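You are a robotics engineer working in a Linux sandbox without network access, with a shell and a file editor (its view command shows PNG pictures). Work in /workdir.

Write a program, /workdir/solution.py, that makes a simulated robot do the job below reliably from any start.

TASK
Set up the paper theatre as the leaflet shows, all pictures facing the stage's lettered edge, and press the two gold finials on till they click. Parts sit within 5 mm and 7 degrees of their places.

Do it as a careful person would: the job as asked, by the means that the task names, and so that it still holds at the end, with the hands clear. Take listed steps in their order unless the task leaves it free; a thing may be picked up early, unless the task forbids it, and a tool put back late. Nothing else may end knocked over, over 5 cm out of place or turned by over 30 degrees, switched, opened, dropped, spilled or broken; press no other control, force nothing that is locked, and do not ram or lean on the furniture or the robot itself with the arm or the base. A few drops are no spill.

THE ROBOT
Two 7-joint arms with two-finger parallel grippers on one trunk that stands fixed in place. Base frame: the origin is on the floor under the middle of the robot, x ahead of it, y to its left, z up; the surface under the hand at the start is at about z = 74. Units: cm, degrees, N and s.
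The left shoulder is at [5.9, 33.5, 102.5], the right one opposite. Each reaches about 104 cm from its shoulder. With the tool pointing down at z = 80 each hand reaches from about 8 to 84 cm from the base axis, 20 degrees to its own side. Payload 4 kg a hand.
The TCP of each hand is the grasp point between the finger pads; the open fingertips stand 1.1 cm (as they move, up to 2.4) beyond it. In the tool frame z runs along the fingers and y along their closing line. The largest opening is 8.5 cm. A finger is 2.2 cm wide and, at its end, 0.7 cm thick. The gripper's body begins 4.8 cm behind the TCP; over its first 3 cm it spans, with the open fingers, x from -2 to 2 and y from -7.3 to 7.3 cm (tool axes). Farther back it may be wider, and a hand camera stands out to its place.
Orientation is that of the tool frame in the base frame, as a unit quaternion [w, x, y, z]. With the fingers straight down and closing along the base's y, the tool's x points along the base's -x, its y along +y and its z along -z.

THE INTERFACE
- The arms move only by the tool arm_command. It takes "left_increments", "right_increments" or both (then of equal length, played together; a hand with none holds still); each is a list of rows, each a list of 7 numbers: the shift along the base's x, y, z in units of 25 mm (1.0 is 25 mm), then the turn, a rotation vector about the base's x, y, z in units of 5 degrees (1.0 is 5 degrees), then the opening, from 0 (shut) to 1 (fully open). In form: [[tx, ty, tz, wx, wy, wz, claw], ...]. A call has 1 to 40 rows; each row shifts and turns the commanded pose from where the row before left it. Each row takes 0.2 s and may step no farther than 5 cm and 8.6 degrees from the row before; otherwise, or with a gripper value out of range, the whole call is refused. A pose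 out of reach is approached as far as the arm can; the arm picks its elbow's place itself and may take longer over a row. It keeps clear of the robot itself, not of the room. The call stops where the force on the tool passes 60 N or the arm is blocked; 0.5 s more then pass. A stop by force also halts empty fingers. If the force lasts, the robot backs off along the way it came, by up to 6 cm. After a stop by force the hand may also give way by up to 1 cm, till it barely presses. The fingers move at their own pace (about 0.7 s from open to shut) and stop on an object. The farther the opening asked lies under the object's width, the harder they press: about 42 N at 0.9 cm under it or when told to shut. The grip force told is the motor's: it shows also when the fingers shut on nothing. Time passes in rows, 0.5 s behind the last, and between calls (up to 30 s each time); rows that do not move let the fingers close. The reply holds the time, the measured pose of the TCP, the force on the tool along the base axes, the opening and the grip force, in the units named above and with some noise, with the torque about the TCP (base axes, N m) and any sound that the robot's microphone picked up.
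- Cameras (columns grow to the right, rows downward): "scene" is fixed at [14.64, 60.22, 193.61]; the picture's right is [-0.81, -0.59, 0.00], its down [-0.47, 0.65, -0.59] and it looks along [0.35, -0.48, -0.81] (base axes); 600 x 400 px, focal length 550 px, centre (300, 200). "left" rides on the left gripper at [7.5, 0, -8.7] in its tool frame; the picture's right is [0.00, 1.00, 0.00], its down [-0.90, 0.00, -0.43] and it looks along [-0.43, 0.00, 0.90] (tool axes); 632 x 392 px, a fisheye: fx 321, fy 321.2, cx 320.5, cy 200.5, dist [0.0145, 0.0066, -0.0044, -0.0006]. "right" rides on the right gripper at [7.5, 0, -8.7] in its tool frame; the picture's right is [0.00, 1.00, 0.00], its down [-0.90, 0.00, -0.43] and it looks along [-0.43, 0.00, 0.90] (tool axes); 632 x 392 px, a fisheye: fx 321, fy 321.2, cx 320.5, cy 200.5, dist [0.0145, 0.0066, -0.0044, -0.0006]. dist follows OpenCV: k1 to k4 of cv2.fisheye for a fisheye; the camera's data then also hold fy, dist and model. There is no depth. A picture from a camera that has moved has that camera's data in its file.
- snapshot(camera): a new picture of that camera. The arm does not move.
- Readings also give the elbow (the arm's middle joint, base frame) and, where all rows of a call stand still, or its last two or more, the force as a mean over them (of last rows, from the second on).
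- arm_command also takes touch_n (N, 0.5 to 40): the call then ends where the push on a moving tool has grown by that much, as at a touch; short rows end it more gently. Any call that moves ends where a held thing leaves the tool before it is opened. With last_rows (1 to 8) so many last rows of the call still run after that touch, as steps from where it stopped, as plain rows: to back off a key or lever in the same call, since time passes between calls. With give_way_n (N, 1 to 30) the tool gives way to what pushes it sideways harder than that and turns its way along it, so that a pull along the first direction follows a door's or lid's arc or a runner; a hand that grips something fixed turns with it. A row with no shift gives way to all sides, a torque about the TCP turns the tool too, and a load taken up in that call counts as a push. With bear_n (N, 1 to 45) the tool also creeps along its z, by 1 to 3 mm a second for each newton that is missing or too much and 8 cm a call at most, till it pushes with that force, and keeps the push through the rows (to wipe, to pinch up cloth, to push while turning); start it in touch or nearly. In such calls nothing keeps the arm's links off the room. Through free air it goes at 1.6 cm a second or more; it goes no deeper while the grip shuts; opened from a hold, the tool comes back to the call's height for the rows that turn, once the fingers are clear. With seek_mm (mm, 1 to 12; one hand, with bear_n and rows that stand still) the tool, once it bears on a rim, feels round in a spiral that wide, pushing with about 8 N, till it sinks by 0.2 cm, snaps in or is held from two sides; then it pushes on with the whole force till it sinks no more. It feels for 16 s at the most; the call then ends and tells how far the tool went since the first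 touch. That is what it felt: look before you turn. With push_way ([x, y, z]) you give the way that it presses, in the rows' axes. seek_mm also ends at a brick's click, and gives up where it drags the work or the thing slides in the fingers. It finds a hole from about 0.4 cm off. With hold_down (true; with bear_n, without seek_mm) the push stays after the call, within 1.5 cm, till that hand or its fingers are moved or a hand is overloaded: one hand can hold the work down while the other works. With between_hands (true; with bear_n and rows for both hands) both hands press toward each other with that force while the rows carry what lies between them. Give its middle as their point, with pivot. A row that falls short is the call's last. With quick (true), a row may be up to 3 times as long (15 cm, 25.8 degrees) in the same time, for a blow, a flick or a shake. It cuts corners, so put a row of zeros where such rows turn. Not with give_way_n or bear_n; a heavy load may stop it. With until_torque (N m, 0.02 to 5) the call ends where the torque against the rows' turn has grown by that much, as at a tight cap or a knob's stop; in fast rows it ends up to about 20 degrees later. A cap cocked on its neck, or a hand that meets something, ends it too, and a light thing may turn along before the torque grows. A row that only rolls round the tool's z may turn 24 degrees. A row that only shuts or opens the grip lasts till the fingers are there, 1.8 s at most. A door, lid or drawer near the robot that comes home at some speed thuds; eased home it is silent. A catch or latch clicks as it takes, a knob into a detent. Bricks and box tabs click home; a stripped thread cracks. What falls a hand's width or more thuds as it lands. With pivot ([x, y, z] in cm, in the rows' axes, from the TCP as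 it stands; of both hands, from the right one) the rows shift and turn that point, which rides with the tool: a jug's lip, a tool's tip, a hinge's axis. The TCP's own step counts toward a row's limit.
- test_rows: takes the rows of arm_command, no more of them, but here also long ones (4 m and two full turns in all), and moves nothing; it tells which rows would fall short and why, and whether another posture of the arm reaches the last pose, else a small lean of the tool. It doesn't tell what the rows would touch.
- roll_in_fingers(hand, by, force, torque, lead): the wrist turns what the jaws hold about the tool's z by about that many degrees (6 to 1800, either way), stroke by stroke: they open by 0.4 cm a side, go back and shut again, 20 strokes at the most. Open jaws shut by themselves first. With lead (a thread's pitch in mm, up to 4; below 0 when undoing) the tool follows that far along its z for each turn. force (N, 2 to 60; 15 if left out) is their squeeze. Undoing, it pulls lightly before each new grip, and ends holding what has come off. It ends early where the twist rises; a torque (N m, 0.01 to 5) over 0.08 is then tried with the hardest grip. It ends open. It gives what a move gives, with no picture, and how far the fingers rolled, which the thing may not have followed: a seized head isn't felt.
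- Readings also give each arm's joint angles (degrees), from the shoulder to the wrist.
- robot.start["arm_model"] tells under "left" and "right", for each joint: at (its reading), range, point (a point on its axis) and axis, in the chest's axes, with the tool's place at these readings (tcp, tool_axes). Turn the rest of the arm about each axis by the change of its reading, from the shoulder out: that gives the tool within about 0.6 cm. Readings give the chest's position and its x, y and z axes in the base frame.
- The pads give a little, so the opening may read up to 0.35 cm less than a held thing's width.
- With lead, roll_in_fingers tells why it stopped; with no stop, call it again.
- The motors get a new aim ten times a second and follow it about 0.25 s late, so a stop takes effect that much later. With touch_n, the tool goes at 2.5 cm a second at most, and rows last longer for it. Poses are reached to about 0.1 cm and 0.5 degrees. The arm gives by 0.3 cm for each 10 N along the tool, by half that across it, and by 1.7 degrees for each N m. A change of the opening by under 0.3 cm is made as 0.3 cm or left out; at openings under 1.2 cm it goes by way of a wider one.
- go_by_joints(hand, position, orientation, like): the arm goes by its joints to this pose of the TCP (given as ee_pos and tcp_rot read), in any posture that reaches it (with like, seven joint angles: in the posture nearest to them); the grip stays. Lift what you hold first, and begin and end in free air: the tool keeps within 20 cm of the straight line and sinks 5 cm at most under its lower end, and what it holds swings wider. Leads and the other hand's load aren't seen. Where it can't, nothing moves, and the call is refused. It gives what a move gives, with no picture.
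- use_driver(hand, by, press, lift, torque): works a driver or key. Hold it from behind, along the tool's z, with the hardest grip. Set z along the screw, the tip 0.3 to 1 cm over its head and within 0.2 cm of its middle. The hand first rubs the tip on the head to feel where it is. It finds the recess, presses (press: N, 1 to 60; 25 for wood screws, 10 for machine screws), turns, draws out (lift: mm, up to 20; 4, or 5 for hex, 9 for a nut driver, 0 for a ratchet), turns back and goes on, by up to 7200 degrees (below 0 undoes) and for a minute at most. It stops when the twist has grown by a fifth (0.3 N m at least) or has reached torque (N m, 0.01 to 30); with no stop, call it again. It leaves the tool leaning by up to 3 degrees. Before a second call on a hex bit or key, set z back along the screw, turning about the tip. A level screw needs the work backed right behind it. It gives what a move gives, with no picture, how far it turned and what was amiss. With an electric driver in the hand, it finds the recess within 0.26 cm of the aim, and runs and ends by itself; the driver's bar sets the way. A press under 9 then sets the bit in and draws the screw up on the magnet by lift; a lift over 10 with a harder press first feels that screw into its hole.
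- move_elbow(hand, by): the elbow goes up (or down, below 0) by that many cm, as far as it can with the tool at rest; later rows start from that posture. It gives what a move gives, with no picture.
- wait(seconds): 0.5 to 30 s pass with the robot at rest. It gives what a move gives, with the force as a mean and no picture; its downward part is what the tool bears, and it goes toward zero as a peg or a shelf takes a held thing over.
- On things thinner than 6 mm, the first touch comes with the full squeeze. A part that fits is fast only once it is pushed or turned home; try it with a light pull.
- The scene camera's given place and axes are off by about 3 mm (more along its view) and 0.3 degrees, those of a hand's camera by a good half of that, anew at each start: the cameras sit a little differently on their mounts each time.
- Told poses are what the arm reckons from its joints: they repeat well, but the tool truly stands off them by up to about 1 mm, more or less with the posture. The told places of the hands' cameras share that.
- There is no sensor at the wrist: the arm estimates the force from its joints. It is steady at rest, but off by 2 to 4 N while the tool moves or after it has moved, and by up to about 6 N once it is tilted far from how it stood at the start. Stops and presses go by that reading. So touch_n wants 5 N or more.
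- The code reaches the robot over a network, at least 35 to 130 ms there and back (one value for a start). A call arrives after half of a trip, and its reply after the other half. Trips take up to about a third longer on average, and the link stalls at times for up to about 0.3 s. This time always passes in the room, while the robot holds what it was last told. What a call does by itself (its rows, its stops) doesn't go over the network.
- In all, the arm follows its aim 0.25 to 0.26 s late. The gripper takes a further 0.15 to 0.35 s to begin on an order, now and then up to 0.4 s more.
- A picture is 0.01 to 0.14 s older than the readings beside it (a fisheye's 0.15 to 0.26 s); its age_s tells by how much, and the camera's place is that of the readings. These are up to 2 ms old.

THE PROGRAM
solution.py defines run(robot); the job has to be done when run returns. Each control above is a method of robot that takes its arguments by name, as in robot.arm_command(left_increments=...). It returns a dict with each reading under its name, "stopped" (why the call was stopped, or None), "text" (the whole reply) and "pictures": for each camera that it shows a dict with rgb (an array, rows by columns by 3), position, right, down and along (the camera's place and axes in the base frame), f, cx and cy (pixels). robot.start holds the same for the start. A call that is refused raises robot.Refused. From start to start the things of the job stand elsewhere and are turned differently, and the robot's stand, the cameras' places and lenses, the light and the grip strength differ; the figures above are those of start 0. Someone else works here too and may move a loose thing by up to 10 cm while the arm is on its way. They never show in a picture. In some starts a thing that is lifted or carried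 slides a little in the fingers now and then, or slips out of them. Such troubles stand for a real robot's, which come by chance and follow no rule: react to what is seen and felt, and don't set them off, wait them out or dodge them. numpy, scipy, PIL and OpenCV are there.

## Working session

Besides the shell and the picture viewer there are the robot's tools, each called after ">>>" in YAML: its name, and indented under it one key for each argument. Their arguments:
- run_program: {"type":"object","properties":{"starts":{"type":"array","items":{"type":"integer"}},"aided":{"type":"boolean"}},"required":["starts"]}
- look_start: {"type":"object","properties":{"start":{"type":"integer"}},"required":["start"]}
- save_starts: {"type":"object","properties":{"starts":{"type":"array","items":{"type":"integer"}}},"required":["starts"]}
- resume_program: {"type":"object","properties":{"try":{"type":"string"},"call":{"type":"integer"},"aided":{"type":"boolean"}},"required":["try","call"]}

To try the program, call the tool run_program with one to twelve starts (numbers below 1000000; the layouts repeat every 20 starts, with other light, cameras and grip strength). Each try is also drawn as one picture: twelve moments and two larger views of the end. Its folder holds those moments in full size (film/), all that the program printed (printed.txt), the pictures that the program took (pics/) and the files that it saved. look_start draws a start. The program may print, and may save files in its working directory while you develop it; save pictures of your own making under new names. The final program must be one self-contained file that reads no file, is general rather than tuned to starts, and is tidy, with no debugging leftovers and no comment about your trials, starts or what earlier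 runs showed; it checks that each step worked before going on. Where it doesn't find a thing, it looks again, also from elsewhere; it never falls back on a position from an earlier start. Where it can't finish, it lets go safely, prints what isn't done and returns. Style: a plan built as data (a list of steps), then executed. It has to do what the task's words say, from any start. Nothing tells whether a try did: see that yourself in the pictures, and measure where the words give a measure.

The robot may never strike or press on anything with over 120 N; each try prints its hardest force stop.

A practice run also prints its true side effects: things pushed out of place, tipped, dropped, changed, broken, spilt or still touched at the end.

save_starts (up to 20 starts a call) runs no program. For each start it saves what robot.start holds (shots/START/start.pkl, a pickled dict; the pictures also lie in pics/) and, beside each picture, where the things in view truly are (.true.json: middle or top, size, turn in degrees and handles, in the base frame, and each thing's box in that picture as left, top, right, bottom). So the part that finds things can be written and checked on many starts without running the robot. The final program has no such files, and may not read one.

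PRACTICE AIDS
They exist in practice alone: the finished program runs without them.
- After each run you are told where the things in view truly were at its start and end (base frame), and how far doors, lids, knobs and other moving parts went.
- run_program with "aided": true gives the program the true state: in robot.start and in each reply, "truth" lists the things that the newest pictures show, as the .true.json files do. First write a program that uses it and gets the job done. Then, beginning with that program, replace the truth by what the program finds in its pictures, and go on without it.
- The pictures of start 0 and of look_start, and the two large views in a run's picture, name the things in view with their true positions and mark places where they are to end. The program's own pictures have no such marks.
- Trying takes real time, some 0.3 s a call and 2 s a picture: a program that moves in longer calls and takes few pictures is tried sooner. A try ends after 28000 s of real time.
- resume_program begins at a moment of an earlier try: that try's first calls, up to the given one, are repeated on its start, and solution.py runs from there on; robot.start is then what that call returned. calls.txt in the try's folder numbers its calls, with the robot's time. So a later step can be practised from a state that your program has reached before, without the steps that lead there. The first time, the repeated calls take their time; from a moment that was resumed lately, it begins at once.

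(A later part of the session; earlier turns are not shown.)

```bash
    arm.carried = inverse(arm.tool) @ held
    if finial:
        return measure_peg(part, view, place) @ variant @ inverse(arm.carried)
    track(rig, scene.stage, view, part.boxes.moved(held))
    return scene.place_of(part) @ variant @ inverse(arm.carried)


def lower_into(rig, arm, put):
    """Lowers the load gently, then more firmly; tells how far short of the bottom it stays."""
    part, foot = arm.load, arm.carried[:3, 3]
    rig.drive(arm, [raised(put, max(arm.tool[2, 3] - put[2, 3], part.depth + 0.8)), raised(put, part.depth + 0.4)], still=1)
    offset = (apply(put, foot) - apply(arm.tool, foot)) * (1, 1, 0)
    if norm(offset) > 0.07:
        rig.slide(arm, offset)
    rig.slide(arm, -(part.depth + 0.48) * UP, 0.25, touch_n=8)
    if 0.25 < arm.tool[2, 3] - put[2, 3] < part.depth + 0.25:
        rig.bear_down(arm, 12)
    return arm.tool[2, 3] - put[2, 3]


def inspect_load(rig, arm):
    """Shows the load to the other hand's camera, to learn how it sits in the fingers now."""
    part, other, side = arm.load, rig.other(arm), 1 if arm.hand == "left" else -1
    grip = shift(*inverse(arm.carried)[:3, 3])
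    rig.go(arm, *(placed(x, side * y, z, yaw) @ inverse(grip) @ inverse(arm.carried)
                  for z, (x, y), yaw in product((101, 108), ((36, 10), (42, 16)), 90 - side * np.array((90, 60, 115)))))
    rig.set_opening(other, 8.5)
    held, flat = arm.tool @ arm.carried, isinstance(part, CutOut)
    view = look_at(rig, other, part, Sight(front_of(held), 25, 23), pose=held)
    slides = [held @ grip @ nudge((x, 0, z, 0, angle, 0)) @ inverse(grip) for angle, x, z
              in product(range(-30, 31, 2), np.arange(-1.5, 1.6, 0.3), np.arange(-2.7, 1.6, 0.3) if flat else (0,))]
    guess = slides[match_poses(part.edges, slides, [view], 0.2).argmax()]
    pose = measure(rig, part, [view], guess, (1, 0.05, flat, 0, 5, 0))
    rig.rest(other)
    if pose is None:
        raise Trouble(f"the {part.name} isn't to be seen in the fingers")
    slide = inverse(held) @ pose
    arm.carried = arm.carried @ nudge((slide[0, 3], 0, slide[2, 3], 0, rotvec(slide)[1], 0))


def let_go(rig, arm, base):
    part = arm.load
    part.put(arm.tool @ arm.carried, base)
    arm.load = None
    rig.set_opening(arm, arm.opening + (0.7 if isinstance(part, Finial) else PLAY))


def insert(rig, arm):
    """Brings the load into its place; where it doesn't go in, looks at it again and tries a little to each side."""
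    part = arm.load
    for attempt in range(3):
        put = bring_over(rig, arm)
        for x, y in ((0, 0), *part.pecks) if attempt else ((0, 0),):
            short = lower_into(rig, arm, put @ arm.carried @ shift(x, y) @ inverse(arm.carried))
            if short < part.slack:
                return
            rig.slide(arm, (max(part.depth - short, 0) + 1.2) * UP)
            if abs(short - part.depth) > 0.4:
                break
        if not isinstance(part, Finial):
            inspect_load(rig, arm)
        if isinstance(part, Arch):
            sight_posts(rig, OTHER[arm.hand])
            rig.rest(rig.other(arm))
    raise Trouble(f"the {part.name} won't go into its place")


''')
sub('g','''        insert(rig, arm)
    confirm(rig, arm, part)
''','''        insert(rig, arm)
        let_go(rig, arm, rig.scene.stage)
    confirm(rig, arm, part)
''')
swap('g','def holds_on_ball(rig, arm, part):','FINIAL_SEARCH = [','''def holds_on_ball(rig, arm, part):
    """The ways to take a finial that lies anyhow, the best first: those by which it can be stood upright."""
    obstacles, socket, holds = rig.obstacles(arm, part), -part.pose[:3, 2], []
    bearing = np.degrees(np.arctan2(socket[1], socket[0]))
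    for swerve, tilt in product(range(0, 360, 15), range(-40, 41, 10)):
        at_ball = tool_pose((*part.pose[:3, 3], bearing + swerve, tilt, 0))
        ease = arm.chain.ease(at_ball)
        if arm.chain.spare(raised(at_ball, LIFT + 2)) < LEAST_SPARE + 0.1 or ease < 10:
            continue
        x, y, z = socket @ at_ball[:3, :3]
        opening = 2 * max(BALL_RADIUS, BALL_HEIGHT * abs(y) + COLLAR_RADIUS * np.hypot(x, z)) + PLAY
        slant = np.degrees(np.arctan2(x, z))
        for beyond, aside in ((0.7, 0), (0.5, 0), (0.35, 0), (0.5, 0.55), (0.5, -0.55), (0.2, 0)):
            take = at_ball @ shift(aside, 0, beyond - fingertip(part.thickness))
            if obstacles.clearance(take, opening) > TIGHT + 0.03:
                standing = 2 - abs(slant + 60) / 25 if abs(y) < 0.1 and -82 < slant < 30 else -abs(tilt) / 40
                merit = 4 * min(beyond, 0.6) - 2 * abs(aside) - 4 * abs(y) + min(ease / 30, 1) + standing
                holds.append(Hold(merit, take, inverse(part.pose) @ take, opening))
                break
    return sorted(holds, key=lambda hold: -hold.merit)


def take_finial(rig, arm, part):
    """Picks a finial up; if it stands upright, so that it can go straight on to its peg."""
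    rig.raise_elbow(arm)
    rig.set_opening(arm, 8.5)
    find_finial(rig, arm, part)
    hold = choose_hold(rig, arm, part, holds_on(rig, arm, part)) if part.pose[2, 2] > 0.99 else None
    if hold is None:
        route = partial(plan_route, arm.chain, rig.obstacles(arm), arm.tool, arm.joints)
        hold = next((hold for hold in holds_on_ball(rig, arm, part)[:30] if route(hold.take, hold.opening)), None)
    if hold is None:
        raise Trouble(f"the {arm.hand} hand finds no grip for the {part.name}")
    pick_up(rig, arm, part, hold)


def set_down(rig, arm):
    """Stands the finial on the empty board or, if this grip doesn't allow that, lays it ready for one that does."""
    part, board, obstacles, options = arm.load, rig.scene.boards[1], rig.obstacles(arm), []
    fingers, others = Gripper.at(part.thickness).points, bulk_of(rig.scene.standing())
    spots = [spot for spot in apply(board.pose, FREE_SPOTS) if others.distance(spot[None] + UP) > 4]
    for yaw, tilt in product(range(0, 360, 15), range(-75, 46, 5)):
        tool = tool_pose((0, 0, 0, yaw, tilt, 0))
        pose = tool @ arm.carried
        slant, resting = np.degrees(np.arccos(np.clip(pose[2, 2], -1, 1))), apply(pose, part.points)[:, 2].min()
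        lowest = min(resting, apply(tool, fingers)[:, 2].min() - 0.12)
        if resting - lowest > 0.35 or 9 < slant < 70:
            continue
        for spot in spots:
            put = shift(*spot - (*pose[:2, 3], lowest)) @ tool
            handy = tool_pose((*spot + 2 * UP, np.degrees(np.arctan2(-pose[1, 2], -pose[0, 2])), 30, 0))
            merit = 10 - slant / 6 if slant < 70 else min(arm.chain.ease(handy) / 10, arm.chain.spare(handy) / 2, 3) - abs(slant - 88) / 15
            options.append((merit + min(arm.chain.ease(put) / 15, 2), put))
    puts = (put for _, put in sorted(options, key=lambda option: -option[0]) if arm.chain.spare(put) > 3
            and arm.chain.ease(put) > 12 and obstacles.clearance(put, part.thickness + PLAY) > 0.1)
    rig.go(arm, *(raised(put, LIFT) for put in islice(puts, 40)))
    rig.slide(arm, (0.03 - LIFT) * UP, 0.4, touch_n=8)
    let_go(rig, arm, None)
    rig.slide(arm, LIFT * UP)


def press_finial(rig, hand, name):
    arm, part = rig.arms[hand], rig.scene.parts[name]
    rig.rest(rig.other(arm))
    for _ in range(5):
        if arm.load is None:
            take_finial(rig, arm, part)
        if arm.carried[2, 2] < -0.75 and abs(arm.carried[1, 2]) < 0.05 and arm.carried[0, 2] > -0.1:
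            break
        set_down(rig, arm)
    else:
        raise Trouble(f"the {name} won't stand upright")
    clicks = rig.clicks
    insert(rig, arm)
    for force in (22, 30):
        if rig.clicks == clicks:
            rig.bear_down(arm, force)
    let_go(rig, arm, rig.scene.stage)
    confirm(rig, arm, part)
    if rig.clicks == clicks:
        print("NO CLICK")


FREE_SPOTS = [(x, y, 0) for x, y in ((-3, -4), (2, -4), (-3, -11), (2, -11), (-4, 5), (8, 0), (-9, -4), (-9, -12))]
''')
sub('z','''f"share {fit.share:.2f} n {fit.count}", 'moved', d[:3, 3], rotvec(d), 'spread', fit.spread, 'at\'''','''f"share {fit.share:.2f} n {fit.count}", 'moved', d[:3, 3], rotvec(d), 'at\'''')
E
PYTHONPATH=$PYTHONPATH:/workdir python3 tmp/e.py && python3 - <<'E'
s=open('/workdir/fake.py').read()
s=s.replace("Fit(pose,1,100,None)","Fit(pose,100,100)")
s=s.replace("""_shut=shut_on
def shut_on(rig,arm,part,hold):
    rig.robot.thick=part.thickness; _shut(rig,arm,part,hold); rig.robot.info=f"take""","""_shut=pick_up
def pick_up(rig,arm,part,hold):
    rig.robot.thick=part.thickness; _shut(rig,arm,part,hold); rig.robot.info=f"take""")
s=s[:s.index("_lay=lay_down")]+'''_lay=set_down
def set_down(rig,arm):
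    rig.robot.lays=getattr(rig.robot,'lays',0)+1; p=arm.load; a=aim_of(arm.tool); t0=np.degrees(np.arccos((arm.tool@arm.carried)[2,2])); _lay(rig,arm)
    t1=np.degrees(np.arccos(np.clip(p.pose[2,2],-1,1))); print("   lay",a,t0.round(),"->",aim_of(arm.tool),t1.round(),'J',np.degrees(arm.joints).round())
    b=np.degrees(np.arctan2(p.pose[1,2],p.pose[0,2]))
    p.put(shift(*p.pose[:2,3],77.1) if t1<15 else shift(*p.pose[:2,3],76.6)@turn(2,b+np.random.uniform(-15,15))@turn(1,95))
measure_peg=lambda part,view,place:place
Post.in_fingers=lambda s,v,p:p
'''+s[s.index("import os"):]
s=s.replace("s.t+=.6; return dict(s.r)","s.t+=.6; return dict(s.r,heard='snap' if kw.get('bear_n',0)>20 else None)")
open('/workdir/fake.py','w').write(s)
E
time FIRST=16 ./both.sh v | grep -v "surv\|cali" | cut -c1-230
```

```text
src/c_vision.py:42:        spread = self._bend(angle) if "dist" in self.lens else np.tan(angle)
src/c_vision.py:44:        return local[..., :2] * (spread / radius)[..., None] * focal + (self.lens["cx"], self.lens["c
src/c_vision.py:49:        spread = norm(flat)
src/c_vision.py:50:        angle = np.arctan(spread)
src/c_vision.py:53:                angle = angle + spread - self._bend(angle)
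src/c_vision.py:182:Fit = namedtuple("Fit", "pose share count spread")
src/c_vision.py:194:    values, spread, first = np.zeros(free.sum()), leeway.copy(), pose
src/c_vision.py:214:        spread[free] = np.sqrt(np.diag(np.linalg.inv(result.jac.T @ result.jac + np.eye(len(values))
src/c_vision.py:216:    return Fit(pose, count / max(1, sum(mark.expected for mark in marks)), count, spread)
   lay [ 77.5 -31.8  80.5  17.6  20.   -0. ] 95.0 -> [ 51.1 -31.4  79.6 105.  -75.   -0. ] 0.0 J [  65.   77.   42.   96.   29.   56. -138.]
  114 cpu  3.9 pres right first finial take [ 51.8 -33.3  78.7 -30.  -10.    0. ] grip z1.6 spare 22.5 room 0.70 | put [ 50.8   6.3  95.6 -34.  -10.   -0. ] spare 7.6 room 0.63 J [ 21.  52. -42.  53.  22.  85.  94.]
   lay [ 66.3 -52.6  78.8 -89.9  -0.   -0. ] 160.0 -> [ 51.1 -31.6  79.4 105.  -75.    0. ] 94.0 J [  72.   84.   54.   96.   12.   52. -124.]
   lay [ 51.9 -33.7  80.4 125.9  20.   -0. ] 95.0 -> [ 51.1 -31.4  79.6 105.  -75.    0. ] 0.0 J [ 79.  97.  73.  96. -17.  53. -98.]
  212 cpu  6.2 pres right second finial take [ 51.3 -32.4  78.5 105.  -30.    0. ] grip z1.4 spare 29.0 room 0.50 | put [  74.8    4.4   95.4 -154.   -30.     0. ] spare 7.4 room 0.53 J [ 15.  55. -39.  52.  43.  53. -24.]
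start 0: robot 212 s, cpu 11 s, snaps 30 elbows 1 lays 3 []
   lay [ 50.  -25.9  80.3 -29.9  30.   -0. ] 95.0 -> [ 50.3 -32.7  79.9 120.  -65.   -0. ] 0.0 J [ 81.  83.  65. 117. -10.  22. -96.]
  108 cpu 23.2 pres right first finial take [ 51.  -33.6  78.6 105.  -20.    0. ] grip z1.5 spare 29.6 room 0.59 | put [  75.2   -5.    95.6 -138.   -20.    -0. ] spare 4.8 room 0.55 J [  5.  60. -49.  42.  39.  70.   7.]
   lay [ 71.5 -18.6  78.8 -23.   10.    0. ] 80.0 -> [ 50.8 -32.6  79.7 105.  -70.    0. ] 0.0 J [  60.   70.   36.  100.   36.   54. -143.]
  183 cpu 12.9 pres right second finial take [ 51.4 -34.3  78.7 -30.  -10.    0. ] grip z1.6 spare 22.8 room 0.70 | put [ 51.4  -9.9  95.6 -33.  -10.    0. ] spare 14.5 room 0.63 J [ -1.  43. -46.  74.  20.  78. 106.]
start 1: robot 183 s, cpu 37 s, snaps 27 elbows 2 lays 2 []
   lay [ 49.8 -37.2  80.4 -23.    0.    0. ] 95.0 -> [ 57.2 -37.2  80.4  60.   -5.    0. ] 90.0 J [ 25.  53.  50.  90. -39.  59. -86.]
   lay [ 56.9 -38.   80.4  71.7  20.    0. ] 95.0 -> [ 49.6 -35.5  79.6 105.  -75.   -0. ] 0.0 J [  67.   79.   47.  103.   26.   47. -137.]
  131 cpu  6.4 pres right first finial take [ 50.4 -37.7  78.6 -60.  -20.    0. ] grip z1.5 spare 21.6 room 0.59 | put [  75.8   -8.5   95.6 -137.   -20.     0. ] spare 5.1 room 0.55 J [ 11.  53. -14.  44.   3.  65.  25.]
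   lay [ 64.5 -24.8  80.5  18.3  20.    0. ] 95.0 -> [ 49.6 -35.5  79.6 105.  -75.    0. ] 0.0 J [  74.   87.   60.  104.    5.   43. -118.]
  193 cpu  7.6 pres right second finial take [ 50.1 -36.7  78.6  90.  -20.    0. ] grip z1.5 spare 28.3 room 0.59 | put [  51.3  -13.9   95.6 -167.   -20.     0. ] spare 28.5 room 0.87 J [ -6.  24. -42. 106.  34.  42. -41.]
start 2: robot 193 s, cpu 15 s, snaps 30 elbows 2 lays 3 []
   lay [ 50.9 -22.1  80.4  18.3  -0.    0. ] 95.0 -> [ 70.4 -28.4  80.4  60.   -5.    0. ] 90.0 J [  17.   63.   32.   51.  -25.   74. -113.]
   lay [ 70.1 -29.1  80.4  74.   20.    0. ] 95.0 -> [ 53.  -28.2  79.6 135.  -75.   -0. ] 0.0 J [  87.   90.   61.  118.   29.   14. -138.]
  132 cpu  5.2 pres right first finial take [ 54.5 -29.6  78.7 -30.  -10.    0. ] grip z1.6 spare 19.6 room 0.70 | put [  41.     0.4   95.6 -153.   -10.     0. ] spare 23.7 room 0.94 J [ 35.  23. -14.  97.  11.  52. -27.]
   lay [ 57.5 -35.   80.6 168.1  30.   -0. ] 95.0 -> [ 53.3 -32.8  79.7 120.  -65.    0. ] 0.0 J [ 79.  88.  71. 113. -25.  25. -81.]
  189 cpu  2.8 pres right second finial take [ 54.2 -34.   78.6 105.  -20.    0. ] grip z1.5 spare 26.5 room 0.59 | put [ 63.   11.9  95.6 177.  -20.   -0. ] spare 4.4 room 0.55 J [ 35.  56. -31.  41.  42.  76. -60.]
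start 3: robot 189 s, cpu 9 s, snaps 30 elbows 1 lays 3 []
   lay [ 53.1 -39.8  80.3 168.1  30.    0. ] 95.0 -> [ 45.4 -21.9  79.9 105.  -65.    0. ] 0.0 J [  84.   81.   62.   95.   -7.   60. -109.]
  109 cpu  4.5 pres right first finial take [ 45.7 -23.1  78.6 105.  -20.    0. ] grip z1.5 spare 30.6 room 0.59 | put [ 52.8  14.7  95.6 162.  -20.   -0. ] spare 6.4 room 0.87 J [ 48.  50. -17.  50.  34.  78. -83.]
   lay [  62.1  -21.6   80.5 -100.1   20.     0. ] 95.0 -> [ 44.5 -26.8  79.6 105.  -75.    0. ] 0.0 J [  63.   70.   21.   98.   40.   70. -156.]
  170 cpu  5.2 pres right second finial take [ 44.8 -27.7  78.5 105.  -30.    0. ] grip z1.4 spare 32.7 room 0.50 | put [  76.3    6.6   95.4 -168.   -30.    -0. ] spare 4.1 room 0.53 J [ 27.  58. -21.  40.  34.  58. -34.]
start 4: robot 170 s, cpu 11 s, snaps 27 elbows 1 lays 2 []
   TROUBLE ['right', 'first finial'] the right hand has no free way take [  71.7  -27.2   78.3 -100.1   30.     0. ] grip z0.8 spare 1.5 room 0.31
   58 cpu 22.5 pres right first finial take [  71.7  -27.2   78.3 -100.1   30.     0. ] grip z0.8 spare 1.5 room 0.31
   TROUBLE ['right', 'second finial'] the right hand has no free way take [ 62.1 -35.5  78.3 141.4  30.    0. ] grip z0.8 spare 3.9 room 0.31
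   77 cpu 32.7 pres right second finial take [ 62.1 -35.5  78.3 141.4  30.    0. ] grip z0.8 spare 3.9 room 0.31
start 5: robot 77 s, cpu 56 s, snaps 17 elbows 0 lays 2 ["['right', 'first finial']: the right hand has no free way", "['right', 'second finial']: the right hand has no free way"]
   lay [ 59.9 -21.7  80.3 141.4  30.   -0. ] 95.0 -> [ 51.8 -29.2  79.9 120.  -65.    0. ] 0.0 J [ 84.  88.  72. 111. -24.  31. -84.]
  108 cpu  3.9 pres right first finial take [ 52.6 -30.1  78.6 105.  -20.    0. ] grip z1.5 spare 27.2 room 0.59 | put [  65.7   12.4   95.6 -130.   -20.    -0. ] spare 4.8 room 0.56 J [ 21.  59. -49.  42.  41.  70.  -2.]
   lay [  66.7  -46.1   80.5 -152.5   20.    -0. ] 95.0 -> [ 58.7 -34.2  79.6 120.  -75.    0. ] 0.0 J [  70.   88.   61.  102.   19.   29. -124.]
  177 cpu  3.8 pres right second finial take [ 59.9 -36.3  78.6 -60.  -20.    0. ] grip z1.5 spare 12.8 room 0.59 | put [ 68.3 -12.6  95.6 -85.  -20.    0. ] spare 5.7 room 0.87 J [ -2.  55. -34.  46.   8.  80.  76.]
start 6: robot 177 s, cpu 9 s, snaps 27 elbows 2 lays 2 []
   lay [ 74.4 -47.1  79.  -92.5   0.   -0. ] 128.0 -> [ 65.3 -38.9  80.1  90.  -40.    0. ] 103.0 J [ 42.  78.  73.  70. -32.  65. -78.]
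   lay [ 64.8 -41.   80.4  44.4  20.   -0. ] 95.0 -> [ 61.1 -34.9  80.6  60.   15.   -0. ] 90.0 J [ -15.   45.   -9.   90.  -12.   41. -102.]
   lay [ 61.  -35.1  80.4  58.6  20.   -0. ] 95.0 -> [ 61.1 -34.9  80.6  60.   15.   -0. ] 90.0 J [ -15.   45.   -8.   90.  -13.   41. -101.]
   lay [ 61.  -35.1  80.4  66.9  20.    0. ] 95.0 -> [ 61.1 -34.9  80.6  60.   15.    0. ] 90.0 J [ -14.   45.   -6.   90.  -15.   41. -100.]
   lay [ 60.9 -35.   80.4  55.4  20.    0. ] 95.0 -> [ 61.1 -34.9  80.6  60.   15.   -0. ] 90.0 J [-13.  45.  -5.  90. -16.  41. -99.]
   TROUBLE ['right', 'first finial'] the first finial won't stand upright take [ 60.9 -35.   78.4  55.4  20.    0. ] grip z0.5 spare 23.2 room 0.32 | put [ 61.1 -34.9  78.6  60.   15.   -0. ] spare 21.4 room 0.50 J [-13.  47.  -5.
  149 cpu 93.8 pres right first finial take [ 60.9 -35.   78.4  55.4  20.    0. ] grip z0.5 spare 23.2 room 0.32 | put [ 61.1 -34.9  78.6  60.   15.   -0. ] spare 21.4 room 0.50 J [-13.  47.  -5.  91. -16.  39. -98.]
   lay [ 53.5 -27.1  80.3 134.4  30.    0. ] 95.0 -> [ 53.4 -28.   79.9 120.  -65.    0. ] 0.0 J [  67.   67.   39.  106.   43.   40. -143.]
  224 cpu  6.8 pres right second finial take [ 54.6 -29.5  78.7  -0.  -10.    0. ] grip z1.6 spare 18.9 room 0.70 | put [  56.9   11.2   95.6 -127.   -10.     0. ] spare 6.7 room 0.63 J [ 32.  49. -22.  50.  16.  73.   5.]
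start 7: robot 224 s, cpu 101 s, snaps 34 elbows 1 lays 6 ["['right', 'first finial']: the first finial won't stand upright"]
   lay [ 50.1 -47.   80.5 134.4  20.   -0. ] 92.0 -> [ 50.5 -29.   79.8 120.  -70.    0. ] 2.0 J [ 87.  92.  71. 111. -20.  33. -91.]
  100 cpu  2.9 pres right first finial take [ 51.3 -30.   78.6 105.  -20.    0. ] grip z1.5 spare 28.3 room 0.59 | put [ 72.6 -11.8  95.6 138.  -20.   -0. ] spare 4.3 room 0.55 J [ 20.  55. -20.  41.  35.  81. -77.]
  139 cpu  1.7 pres right second finial take [  59.4  -19.1   77.  -101.3  -20.     0. ] grip z1.5 spare 21.7 room 0.59 | put [ 48.   -6.9  95.6 168.  -20.   -0. ] spare 25.2 room 0.87 J [ 17.  26. -35.  99.  40.  55. -83.]
start 8: robot 139 s, cpu 5 s, snaps 24 elbows 1 lays 1 []
no leaflet
   lay [  70.5  -24.    80.4 -176.3   -0.    -0. ] 95.0 -> [ 64.8 -43.   80.4  45.   -5.    0. ] 90.0 J [  10.   58.   40.   67.  -31.   68. -107.]
   lay [ 64.1 -43.4  80.4  30.5  20.   -0. ] 95.0 -> [ 64.3 -43.5  80.6  45.   15.    0. ] 90.0 J [ -14.   48.    6.   83.  -25.   45. -100.]
   lay [ 64.3 -43.7  80.4  59.3  20.    0. ] 95.0 -> [ 64.3 -43.5  80.6  45.   15.    0. ] 90.0 J [ -14.   48.    6.   83.  -26.   45. -100.]
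   lay [ 64.2 -43.6  80.4  48.5  20.    0. ] 95.0 -> [ 64.3 -43.5  80.6  45.   15.    0. ] 90.0 J [ -13.   48.    7.   83.  -26.   46. -100.]
   lay [ 64.2 -43.6  80.4  49.4  20.    0. ] 95.0 -> [ 64.3 -43.5  80.6  45.   15.    0. ] 90.0 J [-13.  48.   8.  83. -27.  46. -99.]
   TROUBLE ['right', 'first finial'] the first finial won't stand upright take [ 64.2 -43.6  78.4  49.4  20.    0. ] grip z0.5 spare 18.6 room 0.32 | put [ 64.3 -43.5  78.6  45.   15.    0. ] spare 18.0 room 0.50 J [-13.  49.   7.
  148 cpu 106.6 pres right first finial take [ 64.2 -43.6  78.4  49.4  20.    0. ] grip z0.5 spare 18.6 room 0.32 | put [ 64.3 -43.5  78.6  45.   15.    0. ] spare 18.0 room 0.50 J [-13.  49.   7.  84. -27.  43. -98.]
   lay [ 49.7 -28.4  80.3  97.7  30.   -0. ] 95.0 -> [ 52.4 -31.   79.9 120.  -65.   -0. ] 0.0 J [  61.   64.   32.  111.   57.   42. -156.]
  212 cpu  5.9 pres right second finial take [ 53.4 -32.7  78.7 -60.  -10.    0. ] grip z1.6 spare 22.6 room 0.70 | put [  51.9  -15.    95.6 -152.   -10.     0. ] spare 23.3 room 0.94 J [  0.  26. -30.  95.  15.  53.  -6.]
start 9: robot 212 s, cpu 113 s, snaps 34 elbows 2 lays 6 ["['right', 'first finial']: the first finial won't stand upright"]
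no leaflet
   lay [ 74.8 -32.4  80.3  97.7  30.   -0. ] 95.0 -> [ 48.3 -27.9  79.9 120.  -65.   -0. ] 0.0 J [  76.   69.   45.  113.   35.   36. -141.]
  107 cpu  3.4 pres right first finial take [ 49.7 -29.6  78.6 -30.  -20.    0. ] grip z1.5 spare 20.3 room 0.59 | put [  72.4  -10.5   95.6 -134.   -20.    -0. ] spare 8.4 room 0.56 J [  3.  49. -26.  56.  12.  60.  24.]
   lay [  55.7  -30.6   80.5 -115.1   20.     0. ] 95.0 -> [ 48.3 -27.8  79.6 120.  -75.    0. ] 0.0 J [  87.   86.   57.  110.   11.   37. -124.]
  173 cpu  9.2 pres right second finial take [ 49.5 -29.9  78.6 -60.  -20.    0. ] grip z1.5 spare 24.0 room 0.59 | put [  47.3  -10.6   95.6 -179.   -20.     0. ] spare 29.2 room 0.87 J [ 39.  17.   4. 108.  16.  39. -45.]
start 10: robot 173 s, cpu 14 s, snaps 27 elbows 0 lays 2 []
   lay [ 69.3 -18.6  80.4  64.9  -0.   -0. ] 95.0 -> [ 60.3 -31.6  80.4  60.    5.   -0. ] 90.0 J [ 13.  46.  24.  88. -29.  50. -97.]
   lay [  60.7  -30.9   80.4 -117.9   20.     0. ] 95.0 -> [ 52.9 -29.8  79.6 105.  -75.    0. ] 0.0 J [  71.   85.   56.   91.   10.   56. -121.]
  135 cpu  6.2 pres right first finial take [ 53.9 -31.8  78.6 -30.  -20.    0. ] grip z1.5 spare 15.9 room 0.59 | put [ 58.5 -10.6  95.6 -91.  -20.   -0. ] spare 15.2 room 0.87 J [  3.  37. -17.  76. -10.  62.  77.]
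   lay [  62.   -21.    80.5 -124.5   20.    -0. ] 95.0 -> [ 52.9 -29.8  79.6 105.  -75.    0. ] 0.0 J [  75.   92.   67.   91.   -6.   55. -107.]
  195 cpu  3.3 pres right second finial take [ 53.2 -31.   78.6 105.  -20.    0. ] grip z1.5 spare 26.8 room 0.59 | put [  58.6   14.5   95.6 -136.   -20.    -0. ] spare 8.9 room 0.56 J [ 23.  53. -47.  58.  43.  63. -20.]
start 11: robot 195 s, cpu 10 s, snaps 30 elbows 1 lays 3 []
   lay [  60.3  -31.    80.3 -124.5   30.    -0. ] 95.0 -> [ 53.5 -26.8  79.9 -75.  -65.   -0. ] 0.0 J [-32.  72. -23.  73. -30.  81. 139.]
   95 cpu  9.1 pres right first finial take [ 53.2 -25.7  78.6 -75.  -20.    0. ] grip z1.5 spare 23.1 room 0.59 | put [  70.2   -7.1   95.6 -127.   -20.     0. ] spare 8.9 room 0.56 J [ 21.  45.   9.  59. -21.  62.  45.]
   lay [ 71.  -27.9  80.3 100.   30.   -0. ] 95.0 -> [ 53.5 -26.8  79.9 -75.  -65.   -0. ] 0.0 J [-32.  71. -22.  73. -31.  81. 139.]
  155 cpu 16.6 pres right second finial take [ 53.2 -25.7  78.6 -75.  -20.    0. ] grip z1.5 spare 23.1 room 0.59 | put [  45.3  -10.2   95.6 -172.   -20.     0. ] spare 31.0 room 0.87 J [ 44.  14.   9. 112.  11.  36. -35.]
start 12: robot 155 s, cpu 27 s, snaps 27 elbows 0 lays 2 []
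   lay [ 60.1 -17.7  78.7 100.   30.   -0. ] 90.0 -> [ 50.  -29.7  80.1 105.  -60.    0. ] 0.0 J [  63.   65.   40.  102.   26.   49. -132.]
  110 cpu  5.3 pres right first finial take [ 50.9 -31.6  78.6 -30.  -20.    0. ] grip z1.5 spare 18.8 room 0.59 | put [  78.1   -5.3   95.6 -139.   -20.     0. ] spare 2.2 room 0.55 J [ 14.  60. -18.  30.   9.  72.  19.]
   lay [ 64.8 -27.6  80.4   5.   -0.    0. ] 95.0 -> [ 57.3 -36.4  80.4  60.   -5.    0. ] 90.0 J [  14.   46.   27.   89.  -19.   52. -103.]
   lay [ 56.3 -37.5  80.2  46.5  40.   -0. ] 95.0 -> [ 50.  -29.7  80.3 105.  -55.   -0. ] 0.0 J [  57.   59.   33.  103.   32.   49. -136.]
  190 cpu  6.1 pres right second finial take [ 50.3 -30.7  78.6 105.  -20.    0. ] grip z1.5 spare 29.5 room 0.59 | put [  53.5   -9.8   95.6 -169.   -20.     0. ] spare 25.0 room 0.87 J [ 18.  24. -16.  99.  20.  41. -34.]
start 13: robot 190 s, cpu 12 s, snaps 30 elbows 0 lays 3 []
   lay [ 58.8 -28.6  80.4   5.   -0.    0. ] 95.0 -> [ 59.5 -32.2  80.4  60.   -5.    0. ] 90.0 J [ 32.  57.  55.  84. -44.  65. -90.]
   lay [ 59.1 -32.9  80.4  55.1  20.   -0. ] 95.0 -> [ 52.  -30.1  79.6 105.  -75.   -0. ] 0.0 J [  64.   77.   41.   92.   29.   59. -138.]
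  132 cpu  4.7 pres right first finial take [ 53.  -32.1  78.6 -30.  -20.    0. ] grip z1.5 spare 17.0 room 0.59 | put [ 54.9 -11.   95.6 -87.  -20.   -0. ] spare 18.0 room 0.87 J [ -9.  38. -38.  82.   3.  60.  70.]
   lay [ 86.8 -35.1  78.7 -24.4  20.    0. ] 90.0 -> [ 59.3 -32.9  80.3  75.   20.   -0. ] 90.0 J [-10.  45.   2.  91. -30.  47. -72.]
   lay [  59.9  -31.9   80.4 -139.3   20.     0. ] 95.0 -> [ 52.  -30.1  79.6 105.  -75.    0. ] 0.0 J [  69.   82.   51.   93.   17.   56. -128.]
  229 cpu  5.3 pres right second finial take [ 53.  -32.1  78.6 -30.  -20.    0. ] grip z1.5 spare 17.0 room 0.59 | put [  53.4   14.1   95.6 -117.   -20.     0. ] spare 12.2 room 0.55 J [ 36.  41. -10.  68.  -0.  53.  20.]
start 14: robot 229 s, cpu 11 s, snaps 33 elbows 1 lays 4 []
   lay [ 79.  -37.5  80.4 125.6 -10.    0. ] 95.0 -> [ 65.7 -45.8  80.4  45.  -15.   -0. ] 90.0 J [   1.   62.   19.   53.   -4.   76. -124.]
   lay [ 65.4 -46.2  80.3  53.5   0.    0. ] 95.0 -> [ 65.5 -46.1  80.4  45.   -5.    0. ] 90.0 J [  -4.   56.   15.   63.   -9.   65. -119.]
   lay [ 64.9 -46.5  80.4  35.5  20.   -0. ] 95.0 -> [ 60.4 -38.6  79.6 120.  -75.   -0. ] 0.0 J [  57.   79.   46.  104.   58.   34. -155.]
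  164 cpu 15.5 pres right first finial take [ 61.3 -40.2  78.7  15.    0.    0. ] grip z1.6 spare 17.1 room 0.84 | put [ 49.6  -0.3  95.7 -21.    0.   -0. ] spare 13.5 room 0.77 J [  8.  51. -65.  71.  45.  84.  91.]
   lay [ 52.  -36.5  80.3 -99.6  30.    0. ] 95.0 -> [ 53.8 -38.7  79.9 105.  -65.    0. ] 0.0 J [ 69.  90.  74. 104. -25.  38. -83.]
  226 cpu  2.7 pres right second finial take [ 54.1 -39.6  78.5 105.  -30.    0. ] grip z1.4 spare 28.2 room 0.50 | put [  73.7    3.1   95.4 -141.   -30.     0. ] spare 8.5 room 0.53 J [  7.  56. -48.  56.  43.  52.  -9.]
start 15: robot 226 s, cpu 19 s, snaps 33 elbows 2 lays 4 []
   lay [ 64.5 -23.2  80.4  80.4  -0.   -0. ] 95.0 -> [ 57.6 -32.7  80.4  45.    5.   -0. ] 90.0 J [ 23.  47.  42.  96. -45.  52. -97.]
   lay [  58.2  -32.2   80.4 -135.1   20.     0. ] 95.0 -> [ 51.2 -37.   79.8 105.  -70.    0. ] 5.0 J [  67.   79.   54.  105.   16.   40. -124.]
  136 cpu 10.6 pres right first finial take [ 52.  -39.2  78.6 -60.  -20.    0. ] grip z1.5 spare 19.7 room 0.59 | put [ 53.6 -15.6  95.6 -88.  -20.    0. ] spare 20.0 room 0.87 J [-11.  33. -30.  87.  -5.  59.  80.]
   lay [ 48.9 -23.7  80.3 -73.9  30.   -0. ] 95.0 -> [ 50.4 -32.2  79.9 105.  -65.    0. ] 0.0 J [  74.   82.   64.  103.   -6.   44. -104.]
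  197 cpu  4.6 pres right second finial take [ 50.8 -33.8  78.7 105.    0.    0. ] grip z1.6 spare 27.9 room 0.84 | put [52.7  9.9 95.7 92.   0.  -0. ] spare 5.2 room 1.03 J [  36.   51.  -19.   45.   15.   85. -137.]
start 16: robot 197 s, cpu 16 s, snaps 30 elbows 2 lays 3 []
   lay [ 66.1 -23.9  80.5 -73.9  20.   -0. ] 95.0 -> [ 50.  -30.2  79.6 105.  -75.    0. ] 0.0 J [  72.   82.   52.   96.   15.   54. -127.]
   TROUBLE ['right', 'first finial'] the right hand has no free way take [ 66.1 -23.9  78.5 -73.9  20.    0. ] grip z0.5 spare 12.5 room 0.41 | put [ 50.  -30.2  77.6 105.  -75.    0. ] spare 22.0 room 0.38 J [  72.   84.   51.   
   72 cpu  4.8 pres right first finial take [ 66.1 -23.9  78.5 -73.9  20.    0. ] grip z0.5 spare 12.5 room 0.41 | put [ 50.  -30.2  77.6 105.  -75.    0. ] spare 22.0 room 0.38 J [  72.   84.   51.   95.   14.   54. -128.]
   lay [  67.4  -44.1   80.4 -125.9    0.     0. ] 95.0 -> [ 57.3 -30.7  80.4  45.    5.   -0. ] 90.0 J [  24.   46.   40.   96.  -43.   50. -101.]
   lay [  57.9  -30.3   80.4 -146.7   20.     0. ] 95.0 -> [ 50.  -30.2  79.6 105.  -75.    0. ] 0.0 J [  78.   91.   66.   96.   -5.   53. -109.]
  165 cpu  6.2 pres right second finial take [ 50.4 -31.4  78.6 105.  -20.    0. ] grip z1.5 spare 29.5 room 0.59 | put [ 50.   -4.6  95.6 174.  -20.   -0. ] spare 23.3 room 0.87 J [ 20.  28. -31.  95.  38.  53. -74.]
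start 17: robot 165 s, cpu 12 s, snaps 25 elbows 1 lays 3 ["['right', 'first finial']: the right hand has no free way"]
   lay [ 46.6 -29.5  78.9  54.1  20.   -0. ] 80.0 -> [  60.9  -25.2   80.1 -105.   -60.    -0. ] 0.0 J [-35.  64. -23.  91. -53.  51. 140.]
  103 cpu 16.6 pres right first finial take [  61.2  -24.1   78.6 -105.   -20.     0. ] grip z1.5 spare 20.8 room 0.59 | put [  64.8  -14.2   95.6 -151.   -20.    -0. ] spare 17.4 room 0.56 J [ 29.  34.  22.  83. -24.  49.  30.]
   lay [  57.3  -29.1   80.3 -144.9   30.    -0. ] 95.0 -> [  60.4  -25.1   79.9 -120.   -65.    -0. ] 0.0 J [-32.  61. -15. 107. -86.  52. 165.]
  162 cpu  5.5 pres right second finial take [  61.2  -24.1   78.6 -105.   -20.     0. ] grip z1.5 spare 20.8 room 0.59 | put [ 40.7  -6.8  95.6 164.  -20.   -0. ] spare 29.1 room 0.87 J [ 65.  17.  19. 109.  17.  47. -73.]
start 18: robot 162 s, cpu 23 s, snaps 27 elbows 0 lays 2 []
no leaflet
   lay [  56.3  -28.3   80.3 -144.9   30.    -0. ] 95.0 -> [ 55.  -33.2  79.9 120.  -65.    0. ] 0.0 J [ 76.  85.  68. 111. -14.  23. -90.]
  100 cpu  3.0 pres right first finial take [ 55.8 -34.1  78.6 105.  -20.    0. ] grip z1.5 spare 25.0 room 0.59 | put [ 52.9 -13.5  95.6 114.  -20.   -0. ] spare 16.9 room 0.55 J [  24.   35.  -18.   81.   31.   74. -116.]
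   lay [ 66.1 -39.   80.3  31.7  30.   -0. ] 95.0 -> [ 55.  -33.2  79.9 120.  -65.   -0. ] 0.0 J [  47.   61.   19.  109.   71.   52. -163.]
  157 cpu  4.4 pres right second finial take [ 55.8 -34.1  78.6 105.  -20.    0. ] grip z1.5 spare 25.0 room 0.59 | put [  55.3   10.5   95.6 -141.   -20.    -0. ] spare 13.7 room 0.56 J [ 19.  45. -45.  72.  42.  57. -29.]
start 19: robot 157 s, cpu 8 s, snaps 27 elbows 1 lays 2 []
real	6m9.890s
user	8m40.831s
sys	0m1.246s
```

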